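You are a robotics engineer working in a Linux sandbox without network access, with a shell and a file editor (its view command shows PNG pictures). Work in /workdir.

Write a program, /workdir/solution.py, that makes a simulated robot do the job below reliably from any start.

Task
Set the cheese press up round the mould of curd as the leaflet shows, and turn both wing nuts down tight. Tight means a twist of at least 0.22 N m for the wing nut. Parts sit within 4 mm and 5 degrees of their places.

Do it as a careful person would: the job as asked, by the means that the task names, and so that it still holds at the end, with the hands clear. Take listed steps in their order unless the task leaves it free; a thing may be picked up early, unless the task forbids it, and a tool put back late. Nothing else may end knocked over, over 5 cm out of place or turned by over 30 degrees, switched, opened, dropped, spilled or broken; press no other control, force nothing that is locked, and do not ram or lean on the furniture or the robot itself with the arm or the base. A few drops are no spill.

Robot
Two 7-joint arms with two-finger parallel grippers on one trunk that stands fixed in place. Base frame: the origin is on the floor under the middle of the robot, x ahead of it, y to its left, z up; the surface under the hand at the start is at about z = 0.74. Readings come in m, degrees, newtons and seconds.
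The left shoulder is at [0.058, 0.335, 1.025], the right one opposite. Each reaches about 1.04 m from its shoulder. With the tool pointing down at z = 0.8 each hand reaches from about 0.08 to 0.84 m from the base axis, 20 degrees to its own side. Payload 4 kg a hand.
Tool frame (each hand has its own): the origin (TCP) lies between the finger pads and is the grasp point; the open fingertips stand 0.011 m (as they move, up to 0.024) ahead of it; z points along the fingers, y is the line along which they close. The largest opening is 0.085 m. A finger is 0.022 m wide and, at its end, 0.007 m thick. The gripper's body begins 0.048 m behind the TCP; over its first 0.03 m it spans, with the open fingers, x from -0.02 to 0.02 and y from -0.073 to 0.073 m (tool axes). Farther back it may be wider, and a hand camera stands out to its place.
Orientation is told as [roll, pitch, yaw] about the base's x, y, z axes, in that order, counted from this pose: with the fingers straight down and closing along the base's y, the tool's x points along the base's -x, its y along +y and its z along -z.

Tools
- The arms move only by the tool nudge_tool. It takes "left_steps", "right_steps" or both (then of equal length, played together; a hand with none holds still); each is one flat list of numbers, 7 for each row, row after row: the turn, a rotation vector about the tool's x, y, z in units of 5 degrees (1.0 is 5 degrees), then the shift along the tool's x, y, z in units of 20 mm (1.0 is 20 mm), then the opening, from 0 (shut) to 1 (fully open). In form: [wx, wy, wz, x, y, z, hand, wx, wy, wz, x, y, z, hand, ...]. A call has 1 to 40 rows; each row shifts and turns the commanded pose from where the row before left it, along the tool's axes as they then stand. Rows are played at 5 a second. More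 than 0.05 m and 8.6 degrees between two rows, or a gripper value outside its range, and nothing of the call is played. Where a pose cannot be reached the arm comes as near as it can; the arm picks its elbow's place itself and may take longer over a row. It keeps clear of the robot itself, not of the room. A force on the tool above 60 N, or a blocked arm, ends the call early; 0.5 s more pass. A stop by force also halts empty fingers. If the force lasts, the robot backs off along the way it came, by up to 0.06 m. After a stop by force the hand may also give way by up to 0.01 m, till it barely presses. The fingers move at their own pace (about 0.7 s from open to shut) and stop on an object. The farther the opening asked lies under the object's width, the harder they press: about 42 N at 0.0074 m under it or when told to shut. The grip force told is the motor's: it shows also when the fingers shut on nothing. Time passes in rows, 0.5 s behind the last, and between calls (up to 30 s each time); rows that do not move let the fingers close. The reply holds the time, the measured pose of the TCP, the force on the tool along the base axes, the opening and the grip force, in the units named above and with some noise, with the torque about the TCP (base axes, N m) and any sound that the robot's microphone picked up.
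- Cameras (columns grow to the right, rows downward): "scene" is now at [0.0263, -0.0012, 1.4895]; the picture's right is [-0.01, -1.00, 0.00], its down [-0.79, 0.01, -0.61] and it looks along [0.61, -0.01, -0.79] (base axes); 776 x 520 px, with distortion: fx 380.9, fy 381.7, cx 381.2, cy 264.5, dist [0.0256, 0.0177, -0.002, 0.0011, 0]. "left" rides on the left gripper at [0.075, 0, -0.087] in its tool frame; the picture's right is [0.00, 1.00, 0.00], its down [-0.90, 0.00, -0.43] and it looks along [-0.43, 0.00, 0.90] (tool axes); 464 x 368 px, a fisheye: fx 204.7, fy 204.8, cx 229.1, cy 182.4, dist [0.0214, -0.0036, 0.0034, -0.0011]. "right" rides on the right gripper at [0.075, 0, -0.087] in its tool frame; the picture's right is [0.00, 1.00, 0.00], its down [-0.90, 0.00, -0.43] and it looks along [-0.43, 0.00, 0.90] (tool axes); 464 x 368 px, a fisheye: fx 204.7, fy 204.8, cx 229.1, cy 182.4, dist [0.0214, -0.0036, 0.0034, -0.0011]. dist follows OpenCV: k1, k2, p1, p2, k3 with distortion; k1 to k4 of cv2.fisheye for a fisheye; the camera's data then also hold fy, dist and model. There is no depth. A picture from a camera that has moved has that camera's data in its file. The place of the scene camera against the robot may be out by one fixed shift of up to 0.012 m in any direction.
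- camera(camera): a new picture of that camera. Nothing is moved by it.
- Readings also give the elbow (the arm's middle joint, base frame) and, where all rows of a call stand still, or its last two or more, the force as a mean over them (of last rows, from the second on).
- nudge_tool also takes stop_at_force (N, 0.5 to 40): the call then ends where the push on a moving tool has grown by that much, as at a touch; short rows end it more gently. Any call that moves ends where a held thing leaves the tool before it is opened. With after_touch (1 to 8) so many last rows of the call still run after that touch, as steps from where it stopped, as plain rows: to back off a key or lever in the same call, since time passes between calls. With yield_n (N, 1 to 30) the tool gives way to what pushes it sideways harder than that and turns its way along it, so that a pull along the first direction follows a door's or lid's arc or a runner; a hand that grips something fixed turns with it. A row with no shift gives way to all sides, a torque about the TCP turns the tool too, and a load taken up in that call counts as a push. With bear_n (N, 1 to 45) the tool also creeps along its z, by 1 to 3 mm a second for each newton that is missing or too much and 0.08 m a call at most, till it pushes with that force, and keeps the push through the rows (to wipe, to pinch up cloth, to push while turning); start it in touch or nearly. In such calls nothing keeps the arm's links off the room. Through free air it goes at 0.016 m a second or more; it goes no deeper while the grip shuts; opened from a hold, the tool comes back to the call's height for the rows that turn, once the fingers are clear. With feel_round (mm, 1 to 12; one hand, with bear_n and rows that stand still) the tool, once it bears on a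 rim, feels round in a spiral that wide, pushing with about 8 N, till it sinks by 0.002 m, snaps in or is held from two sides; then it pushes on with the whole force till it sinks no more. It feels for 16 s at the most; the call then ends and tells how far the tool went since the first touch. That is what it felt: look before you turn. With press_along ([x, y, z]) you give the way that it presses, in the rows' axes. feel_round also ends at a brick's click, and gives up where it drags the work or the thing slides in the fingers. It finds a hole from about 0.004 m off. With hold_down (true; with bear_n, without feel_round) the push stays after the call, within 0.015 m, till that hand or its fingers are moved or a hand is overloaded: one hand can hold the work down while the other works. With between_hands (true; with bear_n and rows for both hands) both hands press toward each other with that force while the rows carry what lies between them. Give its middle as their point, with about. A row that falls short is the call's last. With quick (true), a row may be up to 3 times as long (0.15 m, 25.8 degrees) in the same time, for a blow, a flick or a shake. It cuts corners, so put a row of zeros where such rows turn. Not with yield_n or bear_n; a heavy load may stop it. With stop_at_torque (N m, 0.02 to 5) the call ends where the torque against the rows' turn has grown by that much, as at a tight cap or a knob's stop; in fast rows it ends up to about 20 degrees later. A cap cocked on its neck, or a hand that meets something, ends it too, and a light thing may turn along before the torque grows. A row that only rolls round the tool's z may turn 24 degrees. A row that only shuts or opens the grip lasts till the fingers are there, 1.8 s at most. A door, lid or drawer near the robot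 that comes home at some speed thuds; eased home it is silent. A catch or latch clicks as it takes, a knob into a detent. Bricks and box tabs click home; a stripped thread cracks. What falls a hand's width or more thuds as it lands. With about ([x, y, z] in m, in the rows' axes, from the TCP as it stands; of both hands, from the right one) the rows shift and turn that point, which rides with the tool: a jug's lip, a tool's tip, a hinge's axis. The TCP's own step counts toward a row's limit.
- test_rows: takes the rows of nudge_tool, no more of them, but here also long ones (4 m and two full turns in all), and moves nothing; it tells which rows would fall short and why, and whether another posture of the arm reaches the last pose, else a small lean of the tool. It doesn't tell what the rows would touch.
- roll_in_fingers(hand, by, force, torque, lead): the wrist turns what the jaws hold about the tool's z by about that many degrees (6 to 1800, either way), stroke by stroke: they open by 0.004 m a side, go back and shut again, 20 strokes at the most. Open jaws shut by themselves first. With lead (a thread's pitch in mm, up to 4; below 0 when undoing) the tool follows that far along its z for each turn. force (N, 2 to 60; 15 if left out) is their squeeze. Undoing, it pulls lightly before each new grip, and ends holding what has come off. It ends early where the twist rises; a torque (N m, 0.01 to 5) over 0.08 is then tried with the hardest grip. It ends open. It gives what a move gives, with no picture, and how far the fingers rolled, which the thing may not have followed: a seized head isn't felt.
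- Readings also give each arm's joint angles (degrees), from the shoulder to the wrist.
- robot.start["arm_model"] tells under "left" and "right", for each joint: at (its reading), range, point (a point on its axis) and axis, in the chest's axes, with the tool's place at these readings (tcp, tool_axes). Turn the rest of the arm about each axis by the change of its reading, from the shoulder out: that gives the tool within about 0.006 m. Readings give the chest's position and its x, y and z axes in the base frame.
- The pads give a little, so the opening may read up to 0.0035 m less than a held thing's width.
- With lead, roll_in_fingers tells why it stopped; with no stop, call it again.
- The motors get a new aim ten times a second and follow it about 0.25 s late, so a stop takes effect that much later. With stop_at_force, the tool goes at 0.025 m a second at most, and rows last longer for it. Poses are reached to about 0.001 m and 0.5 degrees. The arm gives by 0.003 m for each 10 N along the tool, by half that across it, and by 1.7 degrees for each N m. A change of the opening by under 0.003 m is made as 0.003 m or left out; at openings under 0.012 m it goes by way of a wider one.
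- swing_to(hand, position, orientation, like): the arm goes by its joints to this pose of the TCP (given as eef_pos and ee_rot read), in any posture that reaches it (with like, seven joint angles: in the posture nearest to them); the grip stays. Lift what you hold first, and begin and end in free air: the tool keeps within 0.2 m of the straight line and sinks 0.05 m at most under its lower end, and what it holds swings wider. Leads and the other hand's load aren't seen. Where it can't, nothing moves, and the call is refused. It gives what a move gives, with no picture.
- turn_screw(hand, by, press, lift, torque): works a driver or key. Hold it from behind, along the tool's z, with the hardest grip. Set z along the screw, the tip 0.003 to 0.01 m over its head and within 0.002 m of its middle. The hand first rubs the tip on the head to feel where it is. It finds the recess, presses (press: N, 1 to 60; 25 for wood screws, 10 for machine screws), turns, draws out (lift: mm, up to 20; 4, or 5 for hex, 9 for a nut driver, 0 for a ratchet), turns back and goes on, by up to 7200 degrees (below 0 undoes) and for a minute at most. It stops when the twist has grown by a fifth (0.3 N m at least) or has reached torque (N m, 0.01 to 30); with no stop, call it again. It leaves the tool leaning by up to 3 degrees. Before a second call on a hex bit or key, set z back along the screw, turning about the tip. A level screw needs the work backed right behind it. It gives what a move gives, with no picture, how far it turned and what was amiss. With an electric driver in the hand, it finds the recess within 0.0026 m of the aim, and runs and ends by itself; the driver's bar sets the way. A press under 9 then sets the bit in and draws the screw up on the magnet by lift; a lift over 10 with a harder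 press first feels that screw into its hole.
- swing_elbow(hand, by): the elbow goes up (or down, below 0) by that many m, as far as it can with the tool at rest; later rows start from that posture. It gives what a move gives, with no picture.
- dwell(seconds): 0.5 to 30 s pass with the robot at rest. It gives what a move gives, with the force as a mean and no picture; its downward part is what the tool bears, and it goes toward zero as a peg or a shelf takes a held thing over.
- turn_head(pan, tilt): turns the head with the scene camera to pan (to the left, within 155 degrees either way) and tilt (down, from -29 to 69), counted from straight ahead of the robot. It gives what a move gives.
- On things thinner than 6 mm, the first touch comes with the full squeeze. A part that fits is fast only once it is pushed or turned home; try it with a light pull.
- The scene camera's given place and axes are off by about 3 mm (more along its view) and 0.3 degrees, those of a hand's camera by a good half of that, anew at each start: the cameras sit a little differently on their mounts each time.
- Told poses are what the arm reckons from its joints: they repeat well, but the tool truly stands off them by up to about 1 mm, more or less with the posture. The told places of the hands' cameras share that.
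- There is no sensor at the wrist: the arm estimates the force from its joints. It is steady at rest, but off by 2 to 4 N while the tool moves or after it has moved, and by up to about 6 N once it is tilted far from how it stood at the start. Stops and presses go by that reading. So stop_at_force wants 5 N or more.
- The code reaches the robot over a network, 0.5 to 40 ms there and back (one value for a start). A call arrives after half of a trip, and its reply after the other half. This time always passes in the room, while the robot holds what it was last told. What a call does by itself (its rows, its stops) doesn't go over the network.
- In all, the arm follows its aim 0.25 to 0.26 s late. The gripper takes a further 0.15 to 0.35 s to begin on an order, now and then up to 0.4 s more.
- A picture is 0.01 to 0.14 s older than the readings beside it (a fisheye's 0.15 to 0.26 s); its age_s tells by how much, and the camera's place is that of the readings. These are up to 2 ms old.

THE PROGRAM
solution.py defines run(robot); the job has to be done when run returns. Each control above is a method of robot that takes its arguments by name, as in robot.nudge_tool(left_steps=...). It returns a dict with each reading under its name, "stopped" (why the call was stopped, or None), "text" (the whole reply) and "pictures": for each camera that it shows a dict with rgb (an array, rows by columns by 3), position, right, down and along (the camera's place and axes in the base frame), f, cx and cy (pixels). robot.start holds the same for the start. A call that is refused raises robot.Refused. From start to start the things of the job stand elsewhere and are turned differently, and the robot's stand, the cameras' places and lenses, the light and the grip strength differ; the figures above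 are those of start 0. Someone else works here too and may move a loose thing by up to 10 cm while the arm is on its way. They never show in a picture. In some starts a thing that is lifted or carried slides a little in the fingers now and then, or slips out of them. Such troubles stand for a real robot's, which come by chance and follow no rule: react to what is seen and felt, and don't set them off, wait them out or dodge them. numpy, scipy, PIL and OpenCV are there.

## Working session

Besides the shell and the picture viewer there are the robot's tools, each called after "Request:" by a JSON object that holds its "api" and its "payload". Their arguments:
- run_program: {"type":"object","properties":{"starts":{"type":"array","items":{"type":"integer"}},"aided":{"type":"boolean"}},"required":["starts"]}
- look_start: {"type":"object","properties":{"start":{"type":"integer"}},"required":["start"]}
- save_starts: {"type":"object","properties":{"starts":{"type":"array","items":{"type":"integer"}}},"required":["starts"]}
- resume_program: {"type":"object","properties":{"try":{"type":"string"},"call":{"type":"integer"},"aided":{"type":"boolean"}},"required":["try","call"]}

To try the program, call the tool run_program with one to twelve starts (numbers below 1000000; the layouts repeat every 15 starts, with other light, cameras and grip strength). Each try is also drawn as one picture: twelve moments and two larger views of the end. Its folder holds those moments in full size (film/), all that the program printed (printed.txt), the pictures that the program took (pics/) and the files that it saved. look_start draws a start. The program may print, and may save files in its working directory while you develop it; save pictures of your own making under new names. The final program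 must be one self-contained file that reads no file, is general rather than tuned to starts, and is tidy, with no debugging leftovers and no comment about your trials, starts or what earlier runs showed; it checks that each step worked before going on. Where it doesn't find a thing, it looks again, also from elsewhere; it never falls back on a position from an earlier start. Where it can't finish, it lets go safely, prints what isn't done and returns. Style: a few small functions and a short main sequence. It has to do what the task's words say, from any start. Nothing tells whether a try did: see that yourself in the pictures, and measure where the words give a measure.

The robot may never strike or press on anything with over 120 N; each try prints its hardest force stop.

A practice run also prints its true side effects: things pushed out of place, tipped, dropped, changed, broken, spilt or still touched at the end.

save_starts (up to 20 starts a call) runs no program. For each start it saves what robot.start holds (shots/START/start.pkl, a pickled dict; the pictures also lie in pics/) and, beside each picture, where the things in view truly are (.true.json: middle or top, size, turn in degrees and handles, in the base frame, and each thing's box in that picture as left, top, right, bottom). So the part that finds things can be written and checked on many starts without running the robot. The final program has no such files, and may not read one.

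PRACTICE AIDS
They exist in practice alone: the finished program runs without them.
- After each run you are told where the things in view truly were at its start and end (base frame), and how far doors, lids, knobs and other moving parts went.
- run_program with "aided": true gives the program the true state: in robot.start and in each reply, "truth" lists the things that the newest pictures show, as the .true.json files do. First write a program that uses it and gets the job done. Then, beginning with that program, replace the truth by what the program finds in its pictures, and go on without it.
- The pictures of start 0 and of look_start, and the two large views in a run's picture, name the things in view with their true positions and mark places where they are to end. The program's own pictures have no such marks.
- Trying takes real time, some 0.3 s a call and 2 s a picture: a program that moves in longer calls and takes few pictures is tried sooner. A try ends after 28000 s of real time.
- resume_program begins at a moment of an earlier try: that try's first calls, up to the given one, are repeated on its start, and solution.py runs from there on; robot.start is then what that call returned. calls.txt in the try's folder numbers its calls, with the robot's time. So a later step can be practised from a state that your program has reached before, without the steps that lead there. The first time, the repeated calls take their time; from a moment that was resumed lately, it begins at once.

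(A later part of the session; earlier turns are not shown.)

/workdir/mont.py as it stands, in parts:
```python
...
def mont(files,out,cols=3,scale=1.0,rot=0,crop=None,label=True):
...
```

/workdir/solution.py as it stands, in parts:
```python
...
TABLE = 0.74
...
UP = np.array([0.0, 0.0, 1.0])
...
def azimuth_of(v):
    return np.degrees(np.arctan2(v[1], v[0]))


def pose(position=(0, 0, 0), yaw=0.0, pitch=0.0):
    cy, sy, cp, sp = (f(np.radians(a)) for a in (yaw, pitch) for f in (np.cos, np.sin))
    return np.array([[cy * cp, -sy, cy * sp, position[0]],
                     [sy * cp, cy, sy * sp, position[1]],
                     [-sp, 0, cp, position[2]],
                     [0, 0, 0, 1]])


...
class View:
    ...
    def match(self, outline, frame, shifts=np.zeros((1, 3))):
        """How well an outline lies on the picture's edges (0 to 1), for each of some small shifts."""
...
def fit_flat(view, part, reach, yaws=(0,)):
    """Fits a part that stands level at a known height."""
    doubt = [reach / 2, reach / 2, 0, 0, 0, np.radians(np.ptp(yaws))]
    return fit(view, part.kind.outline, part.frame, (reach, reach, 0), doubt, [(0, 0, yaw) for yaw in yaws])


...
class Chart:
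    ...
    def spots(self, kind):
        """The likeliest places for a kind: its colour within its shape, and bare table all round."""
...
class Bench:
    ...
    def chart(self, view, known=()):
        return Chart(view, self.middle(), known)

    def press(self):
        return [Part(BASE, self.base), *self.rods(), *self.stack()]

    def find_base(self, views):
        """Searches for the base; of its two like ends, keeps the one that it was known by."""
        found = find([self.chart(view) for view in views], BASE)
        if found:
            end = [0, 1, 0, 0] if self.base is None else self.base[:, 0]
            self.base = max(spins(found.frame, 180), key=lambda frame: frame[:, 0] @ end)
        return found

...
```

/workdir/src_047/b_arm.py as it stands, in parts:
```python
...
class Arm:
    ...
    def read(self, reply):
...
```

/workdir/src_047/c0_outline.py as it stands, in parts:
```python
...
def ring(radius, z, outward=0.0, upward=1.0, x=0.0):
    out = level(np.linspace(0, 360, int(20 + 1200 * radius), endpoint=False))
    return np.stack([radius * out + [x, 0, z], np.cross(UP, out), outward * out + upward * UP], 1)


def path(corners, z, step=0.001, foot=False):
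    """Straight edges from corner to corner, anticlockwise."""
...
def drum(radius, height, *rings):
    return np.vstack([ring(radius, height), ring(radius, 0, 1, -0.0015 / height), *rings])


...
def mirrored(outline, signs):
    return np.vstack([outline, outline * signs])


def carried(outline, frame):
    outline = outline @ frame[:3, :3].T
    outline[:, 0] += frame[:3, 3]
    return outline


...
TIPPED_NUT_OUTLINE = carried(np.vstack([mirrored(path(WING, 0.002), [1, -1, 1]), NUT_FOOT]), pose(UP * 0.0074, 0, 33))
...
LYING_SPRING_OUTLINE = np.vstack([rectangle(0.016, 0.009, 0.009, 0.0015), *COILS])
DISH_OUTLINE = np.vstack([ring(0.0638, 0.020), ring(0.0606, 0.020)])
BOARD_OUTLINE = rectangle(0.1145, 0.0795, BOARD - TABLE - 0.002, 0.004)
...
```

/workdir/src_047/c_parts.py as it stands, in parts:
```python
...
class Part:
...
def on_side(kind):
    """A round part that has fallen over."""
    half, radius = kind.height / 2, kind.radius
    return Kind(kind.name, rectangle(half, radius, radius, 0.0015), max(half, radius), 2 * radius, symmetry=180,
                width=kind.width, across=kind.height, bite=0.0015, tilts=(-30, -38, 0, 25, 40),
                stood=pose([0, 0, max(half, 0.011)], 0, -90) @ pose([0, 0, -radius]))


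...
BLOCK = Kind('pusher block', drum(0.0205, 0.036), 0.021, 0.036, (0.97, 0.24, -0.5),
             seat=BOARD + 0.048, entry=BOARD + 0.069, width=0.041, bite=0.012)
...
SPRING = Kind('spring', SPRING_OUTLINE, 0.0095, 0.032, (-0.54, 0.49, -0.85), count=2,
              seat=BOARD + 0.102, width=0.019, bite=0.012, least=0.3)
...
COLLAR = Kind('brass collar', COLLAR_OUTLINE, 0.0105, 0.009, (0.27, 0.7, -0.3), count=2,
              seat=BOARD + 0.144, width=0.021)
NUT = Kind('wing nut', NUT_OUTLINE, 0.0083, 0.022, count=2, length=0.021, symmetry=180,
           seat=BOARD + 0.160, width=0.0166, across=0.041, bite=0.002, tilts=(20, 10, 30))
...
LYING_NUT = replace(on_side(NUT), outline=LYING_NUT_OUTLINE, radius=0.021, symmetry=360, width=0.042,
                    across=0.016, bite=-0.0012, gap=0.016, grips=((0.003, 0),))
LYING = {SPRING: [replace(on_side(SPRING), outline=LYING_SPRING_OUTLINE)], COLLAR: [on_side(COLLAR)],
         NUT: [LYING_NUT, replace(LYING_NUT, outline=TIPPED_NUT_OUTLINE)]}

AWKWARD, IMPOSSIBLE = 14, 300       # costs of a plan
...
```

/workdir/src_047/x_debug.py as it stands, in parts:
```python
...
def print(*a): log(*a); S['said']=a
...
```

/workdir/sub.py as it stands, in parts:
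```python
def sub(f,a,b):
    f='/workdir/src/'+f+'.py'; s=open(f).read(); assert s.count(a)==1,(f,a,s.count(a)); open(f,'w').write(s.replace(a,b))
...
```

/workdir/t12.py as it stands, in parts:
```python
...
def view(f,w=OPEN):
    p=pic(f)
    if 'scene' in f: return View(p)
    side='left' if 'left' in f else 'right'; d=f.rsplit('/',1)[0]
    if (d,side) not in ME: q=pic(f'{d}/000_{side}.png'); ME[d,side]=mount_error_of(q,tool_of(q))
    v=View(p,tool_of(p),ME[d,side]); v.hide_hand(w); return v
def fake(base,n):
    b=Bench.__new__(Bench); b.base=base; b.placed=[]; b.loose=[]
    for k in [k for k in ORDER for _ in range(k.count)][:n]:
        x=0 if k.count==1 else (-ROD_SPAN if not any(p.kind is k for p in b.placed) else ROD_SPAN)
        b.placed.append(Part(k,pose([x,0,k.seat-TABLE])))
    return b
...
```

```bash
cd /workdir && grep -H -E "slipped|missed|Stopped" runs/0{29,38,39,47}_start*/printed.txt | sed 's/printed.txt:Trying again//' | cut -c1-150; cat src/x_t132.py; cat t12.py; cat build.sh; cat src/x_lib.py; ls runs | tail -20
```

```text
runs/029_start103/: the fingers missed the wing nut.
runs/029_start105/: the fingers missed the pressing disc.
runs/029_start108/: the fingers missed the pusher block.
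runs/029_start108/: the fingers missed the wing nut.
runs/029_start108/: the fingers missed the wing nut.
runs/029_start108/: the fingers missed the wing nut.
runs/029_start108/: the fingers missed the wing nut.
runs/029_start108/: the fingers missed the wing nut.
runs/029_start108/: the fingers missed the wing nut.
runs/029_start108/: the fingers missed the wing nut.
runs/029_start108/: the fingers missed the wing nut.
runs/029_start108/: the fingers missed the wing nut.
runs/029_start108/printed.txt:Stopped because the fingers missed the wing nut. Not done: placing the wing nut, placing the wing nut, tightening the wi
runs/029_start110/: the fingers missed the brass collar.
runs/029_start110/: the fingers missed the wing nut.
runs/029_start110/: the fingers missed the wing nut.
runs/029_start110/: the fingers missed the wing nut.
runs/029_start111/: the fingers missed the pusher block.
runs/038_start112/: the fingers missed the whey dish.
runs/038_start116/: the fingers missed the pressing disc.
runs/038_start118/: the fingers missed the spring.
runs/038_start120/: the fingers missed the cheese mould.
runs/038_start123/: the fingers missed the wing nut.
runs/038_start123/: the fingers missed the wing nut.
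runs/038_start125/: the fingers missed the wing nut.
runs/038_start125/: the fingers missed the wing nut.
runs/039_start128/: the fingers missed the whey dish.
runs/039_start129/: the fingers missed the spring.
runs/039_start130/: the fingers missed the whey dish.
runs/039_start131/printed.txt:Stopped because the right arm was stopped (right hand): the force on the tool passed its limit at 92 N (the readings are
runs/039_start132/: the fingers missed the spring.
runs/039_start137/: the fingers missed the cheese mould.
runs/047_start140/printed.txt:Stopped because no pusher block is to be seen. Not done: placing the pusher block, placing the wooden bar, placing the s
runs/047_start144/: the fingers missed the pressing disc.
runs/047_start147/: the fingers missed the spring.
runs/047_start150/printed.txt:Stopped because the pusher block does not go into its place. Not done: placing the pusher block, placing the wooden bar,
runs/047_start151/: the fingers missed the spring.

MOUNT={'left': [-0.0008847259080343, 0.0009665688511923148, -0.002353855210922868, 0.0007055241127815523, 0.00038997121037521293, -0.00034054590684080366], 'right': [0.0011267048469615131, -0.00031243693821202795, -0.0005566322934438355, -0.0015878742670194298, 0.00047730656588319424, 0.0013556493975410034]}
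def mount_error_of(p,t): return np.array(MOUNT[p])
class Rb:
    def __init__(s,r): s.r=r; s.start=dict(r.start); s.start['pictures']={'left':'left','right':'right'}
    def __getattr__(s,k): return getattr(s.r,k)
LIMIT=3400
def true_yaw(bench,nut):
    p=apply(bench.base,nut.place); t=min([t for t in S['last'] if t['name']=='wing nut'],key=lambda t:np.linalg.norm(t['centre']-p))
    nut.frame=pose(nut.place,t['yaw']-azimuth_of(bench.base[:,0]))
def set_up(robot):
    bench=Bench(Rb(robot)); S['bench']=bench; S['kind']='nut'
    S['last']=robot.camera(camera='scene')['truth']
    bench.base=pose([0.71,0.05,TABLE],-90)
    for k in ORDER:
        for x in ((0,) if k.count==1 else (ROD_SPAN,-ROD_SPAN)): bench.placed.append(Part(k,pose([x,0,k.seat-TABLE])))
    nuts=[p for p in bench.placed if p.kind is NUT]
    for nut,yaw in zip(nuts,(128,78)): nut.frame=pose(nut.place,yaw+90)
    return bench,nuts
def run(robot):
    bench,nuts=set_up(robot); bench.arms[0].opening=CLEAR
    gains=[np.inf]
    for nut in nuts*4:
        gains.append(persist(turn_nut,bench,nut,TIGHTENING))
        if max(gains[-2:])<15: break
    log('DONE',[(t['centre'],t['yaw']) for t in S['last'] if t['name'] in('wing nut','cheese press base')])
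import sys,json,glob
from PIL import Image
exec(open(sys.argv[2] if len(sys.argv)>2 else 'solution.py').read())
np.set_printoptions(precision=3, suppress=True, linewidth=170)
MOUNT=np.eye(4); MOUNT[:3,3]=CAMERA
al=unit(np.array([-0.43,0,0.90])); MOUNT[:3,:3]=np.array([[0,1,0],np.cross(al,[0,1,0]),al]).T
def pic(f):
    p=json.load(open(f[:-4]+'.json')); p['rgb']=np.array(Image.open(f).convert('RGB')); p.setdefault('model','pinhole'); return p
def tool_of(p):
    c=np.eye(4); l,_,r=np.linalg.svd([p['right'],p['down'],p['along']]); c[:3,:3]=(l@r).T; c[:3,3]=p['position']; return c@np.linalg.inv(MOUNT)
ME={}
def view(f,w=OPEN):
    p=pic(f)
    if 'scene' in f: return View(p)
    side='left' if 'left' in f else 'right'; d=f.rsplit('/',1)[0]
    if (d,side) not in ME: q=pic(f'{d}/000_{side}.png'); ME[d,side]=mount_error_of(q,tool_of(q))
    v=View(p,tool_of(p),ME[d,side]); v.hide_hand(w); return v
def fake(base,n):
    b=Bench.__new__(Bench); b.base=base; b.placed=[]; b.loose=[]
    for k in [k for k in ORDER for _ in range(k.count)][:n]:
        x=0 if k.count==1 else (-ROD_SPAN if not any(p.kind is k for p in b.placed) else ROD_SPAN)
        b.placed.append(Part(k,pose([x,0,k.seat-TABLE])))
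    return b
if sys.argv[1]=='123':
    b=fake(pose([0.61,0,TABLE],-90),11); d='runs/038_start123/pics/'
    for n in ['712_left','718_right','725_left','731_right','739_left','747_right','756_left','764_right','782_left','788_right','795_left','801_right']:
        c=b.chart(view(d+n+'.png'),b.press())
        print(n,[(s.place[:2],round(float(s.score),2),round(float(c.examine(s).score),2),c.examine(s).kind is NUT) for s in c.spots(NUT)])
if sys.argv[1]=='123b':
    b=fake(pose([0.61,0,TABLE],-90),11); d='runs/038_start123/pics/'
    for n in ['708_scene','721_scene','734_scene','751_scene']:
        c=b.chart(view(d+n+'.png'),b.press())
        print(n,[(s.place[:2],round(float(s.score),2),round(float(c.examine(s).score),2),c.examine(s).kind is NUT) for s in c.spots(NUT)])
if sys.argv[1]=='123c':
    b=fake(pose([0.61,0,TABLE],-90),11); d='runs/038_start123/pics/'
    for ns in [['708_scene','712_left','718_right'],['721_scene','725_left','731_right'],['734_scene','739_left','747_right'],['751_scene','756_left','764_right']]:
        C=[b.chart(view(d+n+'.png'),b.press()) for n in ns]; p=find(C,NUT); print(p.place,p.score,p.kind is NUT)
    from PIL import ImageDraw
    O=C[0].tall_things(); v=C[0].view; im=Image.fromarray(v.picture['rgb']).resize((1552,1040)); dr=ImageDraw.Draw(im)
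    for x,y,r,z in O:
        u,w=v.project(np.array([x,y,TABLE]))*2; dr.ellipse([u-2,w-2,u+2,w+2],fill=(255,int((z-TABLE)*900),0))
    im.crop((400,100,1400,700)).save('pics/m.png')
if sys.argv[1]=='131':
    d='runs/039_start131/pics/'; base=pose([0.56,0,TABLE],-90)
    b=fake(base,4)
    hold=holds(WOOD_BAR)[0][0]
    for n in ['247_right','250_right','271_right']:
        v=view(d+n+'.png',0.033); held,m=fit_held(v,WOOD_BAR,hold)
        nominal=v.tool@np.linalg.inv(hold)
        print(n,'match',round(m,2),'in nominal frame',(np.linalg.inv(nominal)@held)[:3,3]*1000,Rotation.from_matrix((np.linalg.inv(nominal)@held)[:3,:3]).as_rotvec(degrees=True))
        v2=v.without([Part(WOOD_BAR,held)]).without(b.stack()); print('  shows',v2.shows(BASE.outline,base))
        f,mm=fit_flat(v2,Part(BASE,base),0.007,np.arange(-3,3.1)); print('  base',f[:3,3],azimuth_of(f[:,0]),mm)
if sys.argv[1]=='mount':
    d=sys.argv[3]
    print('MOUNT='+repr({s:mount_error_of(q,tool_of(q)).tolist() for s in ('left','right') for q in [pic(f'{d}/pics/000_{s}.png')]}))
#!/bin/bash
cd /workdir/src
cat a_head.py b_arm.py c0_outline.py c_parts.py d_view.py e_find.py f_bench.py g_work.py h_nuts.py > ../solution.py
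for f in "$@"; do cat $f.py >> ../solution.py; done
python3 -c "exec(open('../solution.py').read())" && wc -l ../solution.py

import pickle
np.set_printoptions(precision=4, suppress=True, linewidth=170)
KINDS=[DISH,MOULD,DISC,BLOCK,WOOD_BAR,SPRING,METAL_BAR,COLLAR,NUT]
N=[0]
UPR={w:k for k,v in LYING.items() for w in v}
TN=dict(zip(KINDS+[LYING_NUT,BASE],['whey dish','cheese mould','yellow pressing disc','red pusher block','wooden pressing bar','spring','metal top bar','brass collar','wing nut','wing nut','cheese press base']))
for l,k in UPR.items(): TN[l]=TN[k]
def shot(arm,tag,cam=None,**kw):
    r=arm.robot.camera(camera=cam or arm.name); N[0]+=1
    pickle.dump(dict(pic=r['pictures'][cam or arm.name],tag=tag,tool=arm.pose,w=arm.width,side=arm.name,truth=r.get('truth'),**kw),open(f'v{N[0]:03d}_{tag}.pkl','wb'))
    return r['truth']
def say(a,tag):
    print(tag,a.name,'t',a.reply['time_s'],'p',a.pose[:3,3],'err',np.round((a.pose-a.aim)[:3,3]*1000,1),'F',a.force,'M',a.moment,'w',a.width,'j',np.round(a.joints),(a.reply['stopped'] or '')[:60])
def to_part(t):
    k=[k for k in KINDS if TN[k]==t['name']]
    if not k: return None
    k=k[0]; c=t['centre']
    if k is NUT and t['tilt']>60: return Part(LYING_NUT,pose([c[0],c[1],t['foot_top_z'][0]],t['yaw']-90))
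    return Part(k,pose([c[0],c[1],c[2]-k.height/2],t['yaw']))
def near(truth,name,c):
    L=[t for t in truth if t['name']==name.replace('lying ','')]
    if not L: print('   NOT LISTED',name); return None
    return min(L,key=lambda t:np.linalg.norm(np.array(t['centre'])-c))
def brief(t): return t and (t['name'],t['centre'],t['yaw'],t['tilt'],t['foot_top_z'])
039_start139
040_start131
041_start131
042_start131
043_start132
044_start132
045_start132
046_start65
047_start140
047_start141
047_start142
047_start143
047_start144
047_start145
047_start146
047_start147
047_start148
047_start150
047_start151
047_start153
```

```bash
cd /workdir && sed -n 120,215p runs/047_start150/calls.txt | cut -c1-130; ls runs/047_start150/pics | grep png | tr '\n' ' '; echo; ls runs/047_start140/pics | grep png | tr '\n' ' '; nproc
```

```text
120 221.7 s nudge_tool
121 222.6 s swing_to
122 223.4 s nudge_tool
123 224.5 s dwell
124 224.5 s camera
125 227.2 s nudge_tool
126 228.4 s dwell
127 228.4 s camera
128 229.3 s nudge_tool
129 230.1 s nudge_tool
130 230.8 s nudge_tool
131 231.5 s nudge_tool
132 232.3 s nudge_tool
133 236.0 s nudge_tool
134 237.1 s nudge_tool
135 238.3 s nudge_tool
136 239.8 s nudge_tool
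137 241.0 s nudge_tool
138 242.1 s dwell
139 242.2 s camera
140 245.2 s swing_to
141 248.3 s swing_to
142 249.1 s nudge_tool
143 252.0 s swing_to
144 254.7 s swing_to
145 256.9 s nudge_tool
146 258.0 s dwell
147 258.0 s camera
148 259.3 s nudge_tool
149 263.4 s nudge_tool
150 265.3 s nudge_tool
151 266.4 s nudge_tool
152 268.2 s nudge_tool
153 269.0 s nudge_tool
154 270.3 s nudge_tool
155 271.9 s swing_to
156 274.0 s nudge_tool
157 275.1 s dwell
158 275.2 s camera
159 277.3 s nudge_tool
160 278.7 s nudge_tool
161 280.6 s swing_to
162 282.8 s nudge_tool
163 284.0 s dwell
164 284.0 s camera
165 285.5 s nudge_tool
166 289.6 s nudge_tool
167 291.4 s nudge_tool
168 292.6 s nudge_tool
169 294.3 s nudge_tool
170 297.2 s swing_to
171 297.9 s nudge_tool
172 299.1 s dwell
173 299.1 s camera
174 301.8 s nudge_tool
175 302.9 s dwell
176 302.9 s camera
177 303.8 s nudge_tool
178 304.6 s nudge_tool
179 305.3 s nudge_tool
180 306.0 s nudge_tool
181 306.8 s nudge_tool
182 308.4 s nudge_tool
183 309.8 s nudge_tool
184 311.6 s nudge_tool
185 312.7 s nudge_tool
186 314.0 s nudge_tool
187 314.7 s swing_to
188 315.5 s nudge_tool
189 316.6 s dwell
190 316.6 s camera
191 319.3 s nudge_tool
192 320.4 s dwell
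193 320.4 s camera
194 321.3 s nudge_tool
195 322.1 s nudge_tool
196 323.0 s nudge_tool
197 323.7 s nudge_tool
198 324.7 s nudge_tool
199 326.3 s nudge_tool
200 327.6 s nudge_tool
201 329.4 s nudge_tool
202 330.5 s nudge_tool
203 331.6 s nudge_tool
204 332.4 s swing_to
205 333.2 s nudge_tool
206 334.3 s dwell
207 334.3 s camera
208 337.0 s nudge_tool
209 338.1 s dwell
210 338.2 s camera
211 339.0 s nudge_tool
212 339.8 s nudge_tool
213 340.5 s nudge_tool
214 341.2 s nudge_tool
215 342.0 s nudge_tool
000_left.png 000_right.png 000_scene.png 010_scene.png 015_left.png 022_right.png 032_left.png 045_left.png 049_left.png 063_left.png 073_right.png 084_right.png 087_right.png 101_right.png 111_left.png 121_left.png 124_left.png 138_left.png 149_left.png 152_left.png 165_left.png 174_right.png 187_right.png 193_right.png 203_right.png 206_right.png 221_right.png 224_right.png 239_right.png 242_right.png 257_right.png 260_right.png 284_scene.png 288_left.png 294_right.png 302_right.png 311_right.png 315_right.png 329_right.png 332_right.png 347_right.png 350_right.png 365_right.png 368_right.png 388_scene.png 393_left.png 401_right.png 410_right.png 419_right.png 422_right.png 437_right.png 440_right.png 452_right.png 455_right.png 470_right.png 473_right.png 496_scene.png 501_left.png 509_right.png 518_right.png 527_right.png 530_right.png 544_right.png 548_right.png 562_right.png 565_right.png 579_right.png 582_right.png 605_scene.png 609_left.png 615_right.png 623_right.png 632_right.png 635_right.png 649_right.png 652_right.png 667_right.png 670_right.png 684_right.png 687_right.png 710_scene.png 714_left.png 720_right.png 727_right.png 737_right.png 740_right.png 754_right.png 757_right.png 769_right.png 772_right.png 784_right.png 788_right.png 810_scene.png 815_left.png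 823_right.png 831_right.png 841_right.png 844_right.png 856_right.png 859_right.png 873_right.png 876_right.png 890_right.png 894_right.png 916_scene.png 921_left.png 929_right.png 937_right.png 947_right.png 950_right.png 962_right.png 965_right.png 979_right.png 982_right.png 996_right.png 999_right.png 
000_left.png 000_right.png 000_scene.png 012_scene.png 018_left.png 028_right.png 039_left.png 050_left.png 054_left.png 068_left.png 078_right.png 089_right.png 092_right.png 105_right.png 114_left.png 124_left.png 128_left.png 140_left.png 149_right.png 164_scene.png 169_left.png 178_right.png 183_scene.png 188_left.png 197_right.png 201_scene.png 206_left.png 215_right.png 219_scene.png 224_left.png 233_right.png 2
```

```bash
cd /workdir && grep -H -E "Trying" runs/0{29,38,39,47}_start*/printed.txt | grep -v missed | sed 's/printed.txt:Trying again//' | cut -c1-170 | uniq -c; cat mont.py; ls runs/047_start140/pics | grep png | tr '\n' ' '; nproc; ls runs/047_start150
```

```text
      1 runs/029_start101/: the left arm was stopped in row 6 (left hand): the held thing left the tool; the commanded pose is now the measured one.
      1 runs/029_start101/: the right arm was stopped in row 1 (right hand): the held thing left the tool; the commanded pose is now the measured one.
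      1 runs/029_start104/: the right arm was stopped in row 5 (right hand): the held thing left the tool; the commanded pose is now the measured one.
      1 runs/029_start104/: the pusher block does not go into its place.
      1 runs/029_start105/: the right arm was stopped in row 3 (right hand): the held thing left the tool; the commanded pose is now the measured one.
      1 runs/029_start106/: the left arm was stopped on its way.
      1 runs/029_start107/: something is in the way beside the cheese mould.
      1 runs/029_start110/: the right arm was stopped in row 5 (right hand): the held thing left the tool; the commanded pose is now the measured one.
      1 runs/029_start110/: something is in the way beside the wing nut.
      1 runs/029_start110/: the right arm was stopped in row 3 (right hand): the held thing left the tool; the commanded pose is now the measured one.
      1 runs/038_start114/: the left arm was stopped on its way.
      1 runs/038_start121/: the left arm was stopped in row 3 (left hand): the held thing left the tool; the commanded pose is now the measured one.
      1 runs/038_start123/: the left arm was stopped in row 5 (left hand): the held thing left the tool; the commanded pose is now the measured one.
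      1 runs/038_start123/: the right arm was stopped in row 3 (right hand): the held thing left the tool; the commanded pose is now the measured one.
      2 runs/038_start123/: the left arm was stopped on its way.
      1 runs/039_start126/: the right arm was stopped in row 3 (right hand): the held thing left the tool; the commanded pose is now the measured one.
      1 runs/039_start126/: the right arm was stopped (right hand): the held thing left the tool; the commanded pose is now the measured one.
      1 runs/039_start127/: the left arm was stopped in row 3 (left hand): the held thing left the tool; the commanded pose is now the measured one.
      1 runs/039_start127/: the right arm was stopped in row 6 (right hand): the held thing left the tool; the commanded pose is now the measured one.
      1 runs/039_start127/: the right arm was stopped in row 3 (right hand): the held thing left the tool; the commanded pose is now the measured one.
      1 runs/039_start127/: the right arm was stopped (right hand): the held thing left the tool; the commanded pose is now the measured one.
      1 runs/039_start128/: the left arm was stopped (left hand): the held thing left the tool; the commanded pose is now the measured one.
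      1 runs/039_start128/: the left arm was stopped in row 4 (left hand): the held thing left the tool; the commanded pose is now the measured one.
      1 runs/039_start131/: the base is not where it was.
      1 runs/039_start131/: the right arm was stopped (right hand): the force on the tool passed its limit at 74 N (the readings are from after the stop); the commanded pose is n
      1 runs/039_start131/: the right arm was stopped (right hand): the force on the tool passed its limit at 84 N (the readings are from after the stop); the commanded pose is n
      1 runs/039_start131/: the right arm was stopped (right hand): the force on the tool passed its limit at 72 N (the readings are from after the stop); the commanded pose is n
      1 runs/039_start131/: the right arm was stopped (right hand): the force on the tool passed its limit at 74 N (the readings are from after the stop); the commanded pose is n
      1 runs/039_start131/: the right arm was stopped (right hand): the force on the tool passed its limit at 80 N (the readings are from after the stop); the commanded pose is n
      1 runs/039_start131/: the right arm was stopped (right hand): the force on the tool passed its limit at 72 N (the readings are from after the stop); the commanded pose is n
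      1 runs/039_start131/: the right arm was stopped (right hand): the force on the tool passed its limit at 92 N (the readings are from after the stop); the commanded pose is n
      1 runs/039_start131/: the right arm was stopped (right hand): the force on the tool passed its limit at 71 N (the readings are from after the stop); the commanded pose is n
      1 runs/039_start137/: the left arm was stopped (left hand): the held thing left the tool; the commanded pose is now the measured one.
      1 runs/039_start138/: the right arm was stopped in row 3 (right hand): the held thing left the tool; the commanded pose is now the measured one.
      1 runs/047_start140/: the right arm was stopped (right hand): the held thing left the tool.
      1 runs/047_start144/: the right arm was stopped in row 1 (right hand): the held thing left the tool.
      1 runs/047_start144/: the left arm was stopped in row 4 (left hand): the held thing left the tool.
      1 runs/047_start144/: the left arm was stopped in row 6 (left hand): the held thing left the tool.
      1 runs/047_start145/: the left arm was stopped in row 5 (left hand): the held thing left the tool.
      1 runs/047_start145/: the right arm was stopped in row 5 (right hand): the held thing left the tool.
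      1 runs/047_start145/: the left arm was stopped in row 3 (left hand): the held thing left the tool.
      1 runs/047_start150/: the right arm was stopped in row 6 (right hand): the held thing left the tool.
      6 runs/047_start150/: the pusher block does not go into its place.
      1 runs/047_start150/: the right arm was stopped in row 10 (right hand): the held thing left the tool.
      1 runs/047_start150/: the pusher block does not go into its place.
      1 runs/047_start153/: the right arm was stopped in row 3 (right hand): the held thing left the tool.
      2 runs/047_start153/: the left arm was stopped in row 3 (left hand): the held thing left the tool.
import sys
from PIL import Image, ImageDraw
def mont(files,out,cols=3,scale=1.0,rot=0,crop=None,label=True):
    ims=[]
    for f in files:
        im=Image.open(f).convert('RGB') if isinstance(f,str) else f
        if crop: im=im.crop(crop)
        if rot: im=im.rotate(rot)
        im=im.resize((int(im.width*scale),int(im.height*scale)),Image.LANCZOS)
        if label and isinstance(f,str): ImageDraw.Draw(im).text((3,3),f.split('/')[-1],fill=(255,255,0))
        ims.append(im)
    w=max(i.width for i in ims);h=max(i.height for i in ims)
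    W=Image.new('RGB',(w*min(cols,len(ims)),h*((len(ims)+cols-1)//cols)))
    for k,im in enumerate(ims): W.paste(im,((k%cols)*w,(k//cols)*h))
    W.save(out)
000_left.png 000_right.png 000_scene.png 012_scene.png 018_left.png 028_right.png 039_left.png 050_left.png 054_left.png 068_left.png 078_right.png 089_right.png 092_right.png 105_right.png 114_left.png 124_left.png 128_left.png 140_left.png 149_right.png 164_scene.png 169_left.png 178_right.png 183_scene.png 188_left.png 197_right.png 201_scene.png 206_left.png 215_right.png 219_scene.png 224_left.png 233_right.png 2
calls.txt
film
film.png
pics
printed.txt
solution.py
```

```bash
cd /workdir && cat src/x_debug.py; cat src/x_jump.py
```

```text
import time
import inspect as _insp
_look=Arm.look; _fit=fit; _find=find; _install=install; _lower=Arm.lower; _twist=twist; _plan=Bench.plan; _turn=turn_nut; _read=Arm.read; _run=run; _stroke=stroke
S=dict(kind='',truth=[],bench=None,log=[],t=0)
LIMIT=3200
def log(*a): S['log'].append(f"{S['t']:.0f} "+' '.join(map(str,a))); open('log.txt','w').write('\n'.join(S['log'])+'\n')
def read(self,reply):
    S['t']=reply.get('time_s',0)
    if reply.get('truth'): S['last']=reply['truth']
    for l in reply.get('text','').split('\n'):
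        if any(w in l.lower() for w in ('thud','crack','click','sound','heard')): log('SOUND',l[:200])
    if reply['stopped'] and 'force on the tool changed' not in reply['stopped'] and 'torque grew' not in reply['stopped'] and 'sank and' not in reply['stopped']: log('STOP',reply['stopped'][:60],reply[self.name+'_eef_pos'])
    r=_read(self,reply)
    if S['t']>LIMIT and not S.get('out'): S['out']=1; raise Lost('DEV TIME LIMIT')
    return r
Arm.read=read
def look(self):
    self.rest(); r=self.robot.camera(camera=self.name); N[0]+=1; fr=_insp.stack()[1]; L=fr.frame.f_locals; b=S['bench']
    S['truth']=r.get('truth') or []; plan=L.get('plan'); part=L.get('part')
    pickle.dump(dict(pic=r['pictures'][self.name],tool=self.pose,w=self.width,side=self.name,truth=r.get('truth'),mount=self.mount_error,base=b.base,kind=(plan or part) and (plan or part).kind.name,
        hold=plan and plan.hold,goal=plan and plan.goal,source=plan.source if plan else part and part.frame,placed=[(p.kind.name,p.frame) for p in b.placed],loose=[(p.kind.name,p.kind in UPR,p.frame) for p in b.loose]),open(f"v{N[0]:03d}_{S['kind']}_{fr.function}.pkl",'wb'))
    view=View(r['pictures'][self.name],self.pose,self.mount_error); view.hide_hand(self.width); return view
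Arm.look=look
def vs_truth(kind,frame):
    if kind is ROD:
        B=[t for t in S['truth'] if t['name']==TN[BASE]]
        if not B: return ''
        B=pose(B[0]['centre'],B[0]['yaw']); d=min((frame[:2,3]-apply(B,[x,0,0])[:2] for x in (ROD_SPAN,-ROD_SPAN)),key=np.linalg.norm); return f'err {np.round(d*1000,1)}'
    L=[t for t in S['truth'] if t['name']==TN[kind]]
    if not L: return ''
    c=apply(frame,[0,0,0.098 if kind is BASE else kind.height/2]); t=min(L,key=lambda t:np.linalg.norm(c-t['centre']))
    return f"err {np.round((c-t['centre'])*1000,1)} truetilt {t['tilt']}{'R' if kind.name=='wing nut' and t['tilt']==90 and t['foot_top_z'][1]>0.7595 else ''}"+(f" yaw {(azimuth_of(frame[:,0])-t['yaw']+90)%180-90:.1f}" if kind.length else '')
def say_fit(who,view,kind,frame,f,m):
    log(f"   v{N[0]} {who} {kind.name} m {m:.2f} vis {view.shows(kind.outline,f):.2f} moved {np.round((f-frame)[:3,3]*1000,1)} tilt {np.degrees(np.arccos(min(1,f[2,2]))):.1f}",vs_truth(kind,f))
_flat=fit_flat; _held=fit_held
def fit(view,outline,frame,*a,**k):
    f,m=_fit(view,outline,frame,*a,**k)
    if outline is ROD.outline: say_fit('tip',view,ROD,frame,f,m)
    return f,m
def fit_flat(view,part,*a,**k):
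    f,m=_flat(view,part,*a,**k); who=_insp.stack()[1].function
    if who!='examine': say_fit(who,view,part.kind,part.frame,f,m)
    return f,m
def fit_held(view,kind,hold):
    f,m=_held(view,kind,hold); say_fit('held',view,kind,view.tool@np.linalg.inv(hold),f,m); return f,m
def find(charts,kind,e=None):
    p=_find(charts,kind,e); log(f'   v{N[0]} find',kind.name,p and f"{'lying' if p.kind in UPR else ''} {p.score:.2f} {np.round(p.place[:2],3)} {vs_truth(p.kind,p.frame) if len(charts)==1 else ''}"); return p
def plan(self,part):
    p=_plan(self,part); a=p.arm; c,d=a.coordinates(p.source@p.hold),a.coordinates(p.goal@p.hold)
    log(f"plan {p.kind.name} {a.name} cost {p.cost:.0f} from {np.round(c[:2],2)} h {c[3]:.0f} tilt {c[4]:.0f} to {np.round(d[:2],2)} h {d[3]:.0f} tilt {d[4]:.0f}"); return p
Bench.plan=plan
def lower(self,h):
    r=_lower(self,h); log(f'   lower {_insp.stack()[1].function} short {r*1000:.1f} F {self.force} w {self.width} xy {np.round(self.pose[:2,3]*1000,1)}'); return r
Arm.lower=lower
def install(bench,kind):
    S['bench']=bench; S['kind']=kind.name.split()[-1]; _install(bench,kind); log('PLACED',kind.name,np.round(bench.placed[-1].place*1000,1))
def nut_truth(arm):
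    L=[t for t in S.get('last',[]) if t['name']=='wing nut']
    if not L: return ''
    t=min(L,key=lambda t:np.linalg.norm(t['centre']-arm.pose[:3,3])); return f"nut {t['centre']} {t['yaw']} hand {azimuth_of(arm.pose[:,0]):.0f}"
def twist(arm,m,a):
    W=[]; g=arm.grip
    def grip(o): W.append((arm.width,arm.squeeze,arm.force)); g(o)
    arm.grip=grip; r=_twist(arm,m,a); del arm.grip; log(f'   twist {r[0]:.2f} {r[1]} w {W[0][0]} g {W[0][1]} dF {np.round(W[0][2]-arm.force,1)}',nut_truth(arm)); return r
_feel=Arm.feel_round
def feel_round(self):
    p=self.pose[:3,3]; _feel(self); log('   feel',np.round((self.pose[:3,3]-p)*1000,1),'')
Arm.feel_round=feel_round
def stroke(arm,start,gear):
    w=arm.width; r=_stroke(arm,start,gear); log('   stroke',gear is SPINNING,r,f'{turned(arm.aim,start):.0f} w {w} F {arm.force}',nut_truth(arm)); return r
def turn_nut(bench,nut,gear):
    a,m=over_nut(bench,nut); log('turn',a.name,f'lean {np.degrees(np.arccos(-m[2,2])):.0f}')
    r=_turn(bench,nut,gear); log('turned',gear is SPINNING,round(r)); return r
_passes=Arm.passes
def passes(self,stops,obstacles):
    r=_passes(self,stops,obstacles); log(f'   low way {stops[-1][0][2]-TABLE:.3f} stops {len(stops)} {r}'); return r
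Arm.passes=passes
_print=print
def print(*a): log(*a); S['said']=a
def run(robot):
    _run(robot); log('cpu',round(time.process_time())); _print('t',S['t'],*S['said'])
_roll=Arm.roll
def roll(self,d,step,**k):
    m=self.moment[2]; r=_roll(self,d,step,**k)
    if k and step<2: log(f'      roll {d:.0f} M {m:.2f} -> {self.moment[2]:.2f} F {self.force} {(r or "")[30:75]}',nut_truth(self))
    return r
Arm.roll=roll

def mount_error_of(p,t): return np.zeros(6)
class Rb:
    def __init__(s,r): s.r=r; s.start=dict(r.start); s.start['pictures']={'left':None,'right':None}
    def __getattr__(s,k): return getattr(s.r,k)
OUT=[]
def log(*a): OUT.append(' '.join(map(str,a))); open('log.txt','w').write('\n'.join(OUT)+'\n')
def state(a):
    T=a.reply.get('truth') or []
    n=[t for t in T if t['name']=='wing nut']; b=[t for t in T if t['name']=='cheese press base']
    return ' '.join(f"{t['centre']}/{t['yaw']:.0f}/{t['tilt']}" for t in n+b)

def nut(a):
    T=a.reply.get('truth') or []
    n=[t for t in T if t['name']=='wing nut']
    return min(n,key=lambda t:np.linalg.norm(t['centre']-a.pose[:3,3]))
def load(a,tag,back,opening,pace,limit,span):
    a.roll(-back,6); a.grip(opening); a.rest(); m0=a.moment[2]; h0=azimuth_of(a.pose[:,0]); w0=a.width
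    st=a.roll(span,pace,stop_at_torque=limit); m1=a.moment[2]; w1=a.width; g1=a.reply['left_grip_force']; h1=azimuth_of(a.pose[:,0])
    a.rest(); m2=a.moment[2]; w2=a.width; g2=a.reply['left_grip_force']; F=a.force
    a.grip(0.034); a.rest(); m3=a.moment[2]
    log(f'{tag} turned {h0-h1:.1f} lag {(nut(a)["yaw"]-h1)%180:.0f} stop {bool(st)} M0 {m0:.2f} at stop {m1-m3:.2f} rest {m2-m3:.2f} w {w0} {w1} {w2} gf {g1} {g2} F {F}',state(a))

def gone(a): return np.linalg.norm(np.array(nut(a)['centre'][:2])-a.pose[:2,3])>0.004
def align(a,lag=0): a.roll(-(((nut(a)["yaw"]-azimuth_of(a.aim[:,0]))+90)%180-90)+lag,10)
def run(robot):
    a=Arm(Rb(robot),'left'); a.opening=0.034; rng=np.random.default_rng(1)
    align(a); a.move(shifted(a.aim,-UP*0.002)); a.rest(); m0=a.moment[2]; a.grip(0); h0=azimuth_of(a.pose[:,0])
    for d in [0,1,1,1,1,2,2,4,4,4,4,2,2,2,1,1,1,1,1,1]:
        if d: a.roll(d,1)
        m=a.moment[2]; a.rest(); log(f'step {h0-azimuth_of(a.pose[:,0]):.1f} M {m-m0:.2f} rest {a.moment[2]-m0:.2f} w {a.width} gf {a.reply["left_grip_force"]} F {a.force}',state(a))
        if gone(a) or a.moment[2]-m0>0.85: break
    a.grip(0.034)
    for tag,pace,limit,lag in (('a',1.5,.3,0),('b',1.5,.3,26),('c',.75,.35,0),('d',.75,.35,26),('e',1.5,.5,10)):
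        for k in range(6):
            if gone(a): return log('moved')
            align(a,lag+rng.uniform(-2,2)); load(a,f'{tag} {pace} {limit}',0.5,0,pace,limit,40*pace)
```

```bash
cd /workdir && python3 - <<'E'
import glob,re,collections
C=collections.Counter()
for f in sorted(glob.glob('runs/*/log.txt')):
    L=open(f).read().split('\n'); last=None
    for i,l in enumerate(L):
        m=re.search(r' plan (.*?) (left|right) cost',l)
        if m: last=m.group(1)
        if 'Trying again' in l and ('left the tool' in l or 'slipped' in l or 'on its way' in l):
            st=[x for x in L[max(0,i-4):i] if 'STOP' in x]
            nxt=[x for x in L[i:i+30] if ' find ' in x][:1]
            C[last]+=1
            if last in('whey dish','cheese mould','pressing disc','pusher block','wooden bar','metal bar'): print(f.split('/')[1],last,st and st[-1][-28:],nxt and nxt[0][-70:])
print(C)
E
```

```text
017_start3 pressing disc pose is now the measured one find pressing disc  0.81 [0.521 0.322] err [-0.1  1.1  0.5] truetilt 0
020_start2 cheese mould pose is now the measured one ind cheese mould  0.59 [ 0.795 -0.357] err [-1.4  1.2  0. ] truetilt 0
020_start41 wooden bar pose is now the measured one ess base  0.44 [ 0.564 -0.   ] err [ 3.8 -0.4  0. ] truetilt 0 yaw 0.2
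022_start10 wooden bar pose is now the measured one ss base  0.38 [ 0.614 -0.053] err [ 4.  -3.4  0. ] truetilt 0 yaw -0.1
022_start13 pusher block pose is now the measured one press base  0.42 [ 0.568 -0.099] err [7.9 1.1 0. ] truetilt 0 yaw -0.2
022_start2 pressing disc pose is now the measured one ss base  0.47 [ 0.609 -0.053] err [-1.4 -2.5  0. ] truetilt 0 yaw -0.2
022_start2 pressing disc pose is now the measured one find pressing disc  0.82 [0.534 0.115] err [ 0.3 -0.5  0.5] truetilt 0
022_start3 pusher block pose is now the measured one 9 find pusher block  0.75 [ 0.805 -0.295] err [1.  1.4 0. ] truetilt 0
026_start28 whey dish ol;  [0.5773, 0.099, 0.9561]  v4 find whey dish  0.57 [0.529 0.11 ] err [-0.2 -0.6  0. ] truetilt 0
026_start4 cheese mould l; [0.7518, -0.1138, 0.9856] ind cheese mould  0.79 [ 0.805 -0.141] err [ 0.4 -0.1  0. ] truetilt 0
030_start110 metal bar l; [0.5423, -0.3381, 0.9307] etal bar  0.79 [ 0.544 -0.343] err [-0.9  0.4  0. ] truetilt 0 yaw 0.4
032_start57 wooden bar l;  [0.5027, 0.2246, 0.8095] wooden bar  0.69 [0.503 0.222] err [-1.2 -0.5  0. ] truetilt 0 yaw 0.2
032_start57 metal bar l;  [0.514, -0.0458, 0.8082] etal bar  0.84 [ 0.514 -0.051] err [ 0.1 -0.   0. ] truetilt 0 yaw 0.3
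032_start58 metal bar mm [0.4246, -0.2548, 1.0237] 558    v35 find press base None
032_start59 cheese mould l; [0.7581, -0.3422, 0.8477] 8 find cheese mould  0.83 [ 0.764 -0.387] err [0.5 1.  0. ] truetilt 0
032_start63 whey dish ol;  [0.6385, 0.2473, 0.816]     v4 find whey dish  0.64 [0.685 0.21 ] err [0.9 0.8 0. ] truetilt 0
032_start65 pressing disc ol;  [0.624, 0.1457, 1.0227] find pressing disc  0.83 [0.618 0.156] err [ 0.3 -1.   0.5] truetilt 0
032_start65 metal bar ol; [0.542, -0.3375, 0.9207] tal bar  0.85 [ 0.545 -0.341] err [ 0.1 -1.1  0. ] truetilt 0 yaw -0.3
032_start66 pressing disc ol;  [0.3979, 0.234, 0.8202] find pressing disc  0.89 [0.4   0.238] err [ 0.8 -0.6  0.5] truetilt 0
032_start69 metal bar ;  [0.5699, -0.1422, 0.9583] tal bar  0.85 [ 0.571 -0.145] err [-0.4  0.3  0. ] truetilt 0 yaw -0.0
Counter({'wing nut': 19, 'spring': 11, 'brass collar': 9, 'pressing disc': 5, 'metal bar': 5, 'cheese mould': 3, 'wooden bar': 3, 'pusher block': 2, 'whey dish': 2})
```

```bash
cd /workdir && python3 - <<'E'
from mont import mont
d='runs/047_start150/pics/'; e='runs/047_start140/pics/'
mont([d+'165_left.png',d+'174_right.png',d+'302_right.png',d+'937_right.png',e+'169_left.png',e+'178_right.png',e+'197_right.png',e+'215_right.png',e+'233_right.png'],'pics/m.png',3)
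E
```

```text
(no output)
```

View /workdir/pics/m.png

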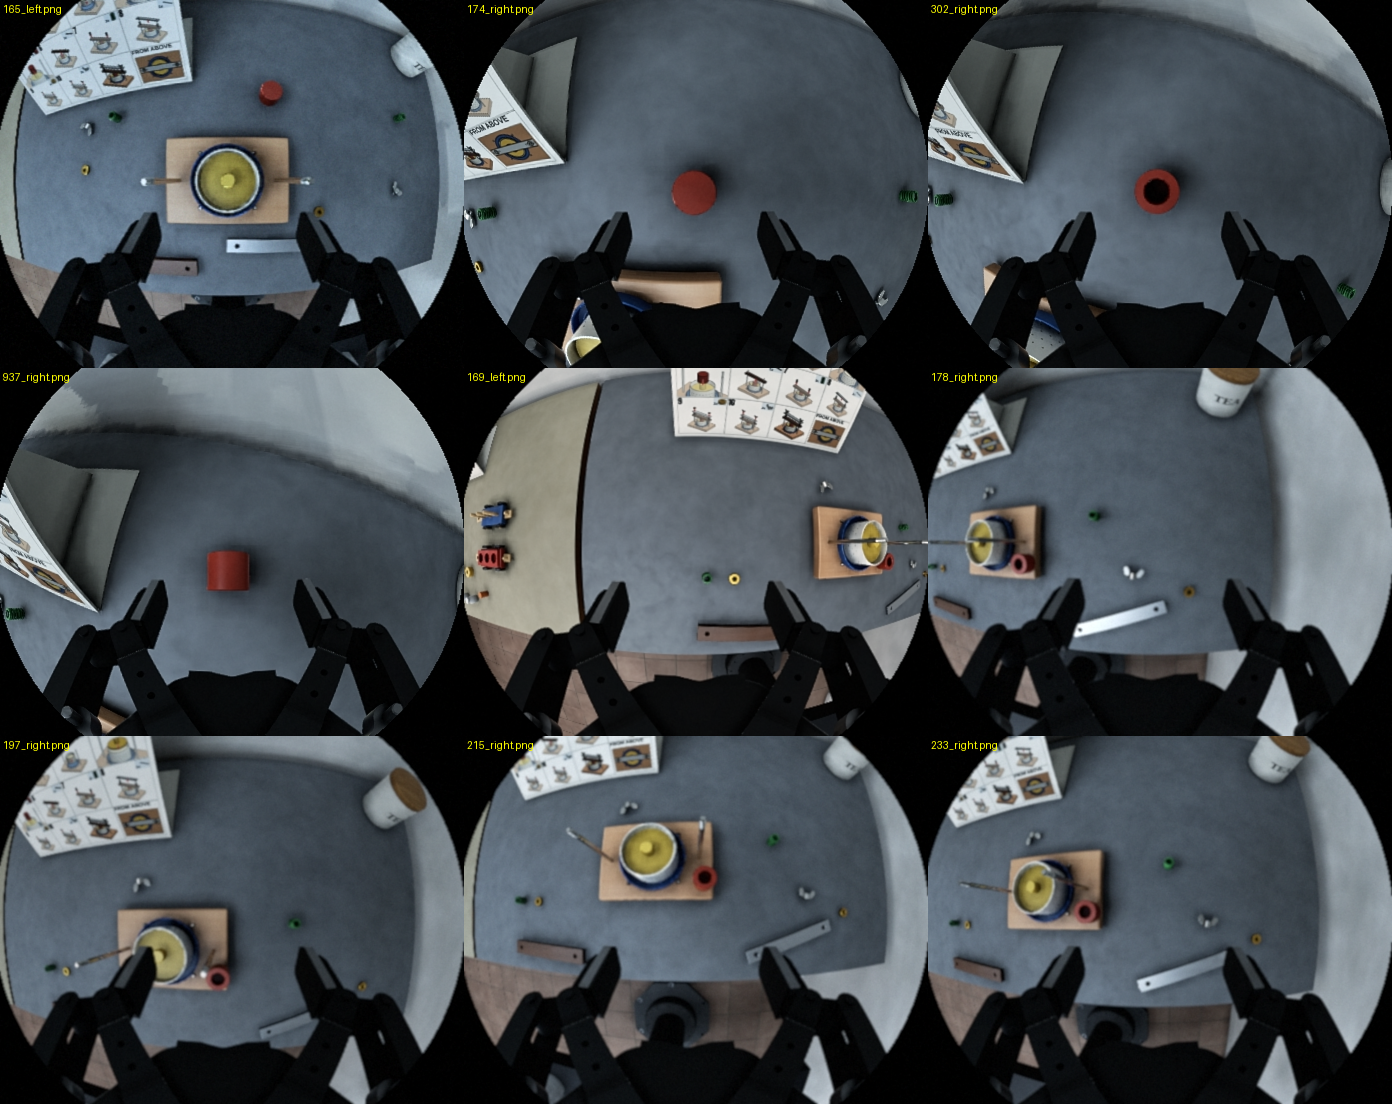

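```bash
cd /workdir && diff -r src src_047 -q; cat sub.py; python3 - <<'E'
from sub import *
sub('src/c0_outline.py',"""DISH_OUTLINE = ""","""BLOCK_RIMS = np.vstack([ring(0.0205, z, 1, 0) for z in (-0.018, 0.018)])
LYING_BLOCK_OUTLINE = np.vstack([carried(BLOCK_RIMS, pose(UP * 0.0205, 0, 90)),
                                 mirrored(path([(0.018, 0.0205), (-0.018, 0.0205)], 0.0205, 0.002), [1, -1, 1])])
DISH_OUTLINE = """)
sub('src/c_parts.py',"""LYING = {SPRING: [replace(on_side(SPRING), outline=LYING_SPRING_OUTLINE)], COLLAR: [on_side(COLLAR)],
         NUT: [LYING_NUT, replace(LYING_NUT, outline=TIPPED_NUT_OUTLINE)]}
""","""LYING_BLOCK = replace(on_side(BLOCK), outline=LYING_BLOCK_OUTLINE, symmetry=360, bite=0.009)
UPTURNED_BLOCK = replace(LYING_BLOCK, outline=drum(0.0205, 0.036, ring(0.0112, 0.036)), height=0.036, symmetry=15,
                         across=0.041, stood=pose(UP * 0.0205, 0, -90) @ pose(-UP * 0.018))
LYING = {BLOCK: [LYING_BLOCK, UPTURNED_BLOCK], SPRING: [replace(on_side(SPRING), outline=LYING_SPRING_OUTLINE)],
         COLLAR: [on_side(COLLAR)], NUT: [LYING_NUT, replace(LYING_NUT, outline=TIPPED_NUT_OUTLINE)]}
""")
E
./build.sh && cp solution.py dev.py && cp sol_047.py solution.py
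cat > t13.py <<'E'
import sys; sys.argv=['','none','dev.py']
exec(open('t12.py').read())
d='runs/047_start150/pics/'
b=fake(pose([0.66,0,TABLE],-90),3)
for n in ['174_right','302_right','410_right','937_right','288_left','294_right','284_scene','921_left','929_right']:
    v=view(d+n+'.png',0.081)
    if n=='174_right': b.find_base([view(d+'015_left.png'),view(d+'022_right.png')]); print(b.base[:3,3])
    c=b.chart(v,b.press())
    for s in c.spots(BLOCK)[:1]:
        out=[]
        for k in (BLOCK,LYING_BLOCK,UPTURNED_BLOCK):
            yaws=np.arange(0,max(k.symmetry-15,1),10)
            f,m=fit_flat(v,Part(k,s.frame),0.009+k.height/5,yaws); out.append((round(float(m),2),f[:2,3].round(4),round(azimuth_of(f[:,0]))))
        print(n,round(float(s.score),2),out)
        if n=='302_right':
            for r in np.arange(0.009,0.013,0.0003): print(round(r,4),round(float(v.match(ring(r,0.036),f)[0]),2),end='; ')
            print()
E
python3 t13.py
```

```text
def sub(f,a,b):
    f='/workdir/src/'+f+'.py'; s=open(f).read(); assert s.count(a)==1,(f,a,s.count(a)); open(f,'w').write(s.replace(a,b))
def between(f,a,b,new):
    f='/workdir/src/'+f+'.py'; s=open(f).read(); i=s.index(a); j=s.index(b,i) if b else len(s); open(f,'w').write(s[:i]+new+s[j:])
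1362 ../solution.py
[0.61  0.001 0.74 ]Traceback (most recent call last):
  File "<stdin>", line 2, in <module>
  File "/workdir/sub.py", line 2, in sub
    f='/workdir/src/'+f+'.py'; s=open(f).read(); assert s.count(a)==1,(f,a,s.count(a)); open(f,'w').write(s.replace(a,b))
                                 ~~~~^^^
FileNotFoundError: [Errno 2] No such file or directory: '/workdir/src/src/c0_outline.py.py'
Traceback (most recent call last):
  File "/workdir/t13.py", line 11, in <module>
    for k in (BLOCK,LYING_BLOCK,UPTURNED_BLOCK):
                    ^^^^^^^^^^^
NameError: name 'LYING_BLOCK' is not defined
```

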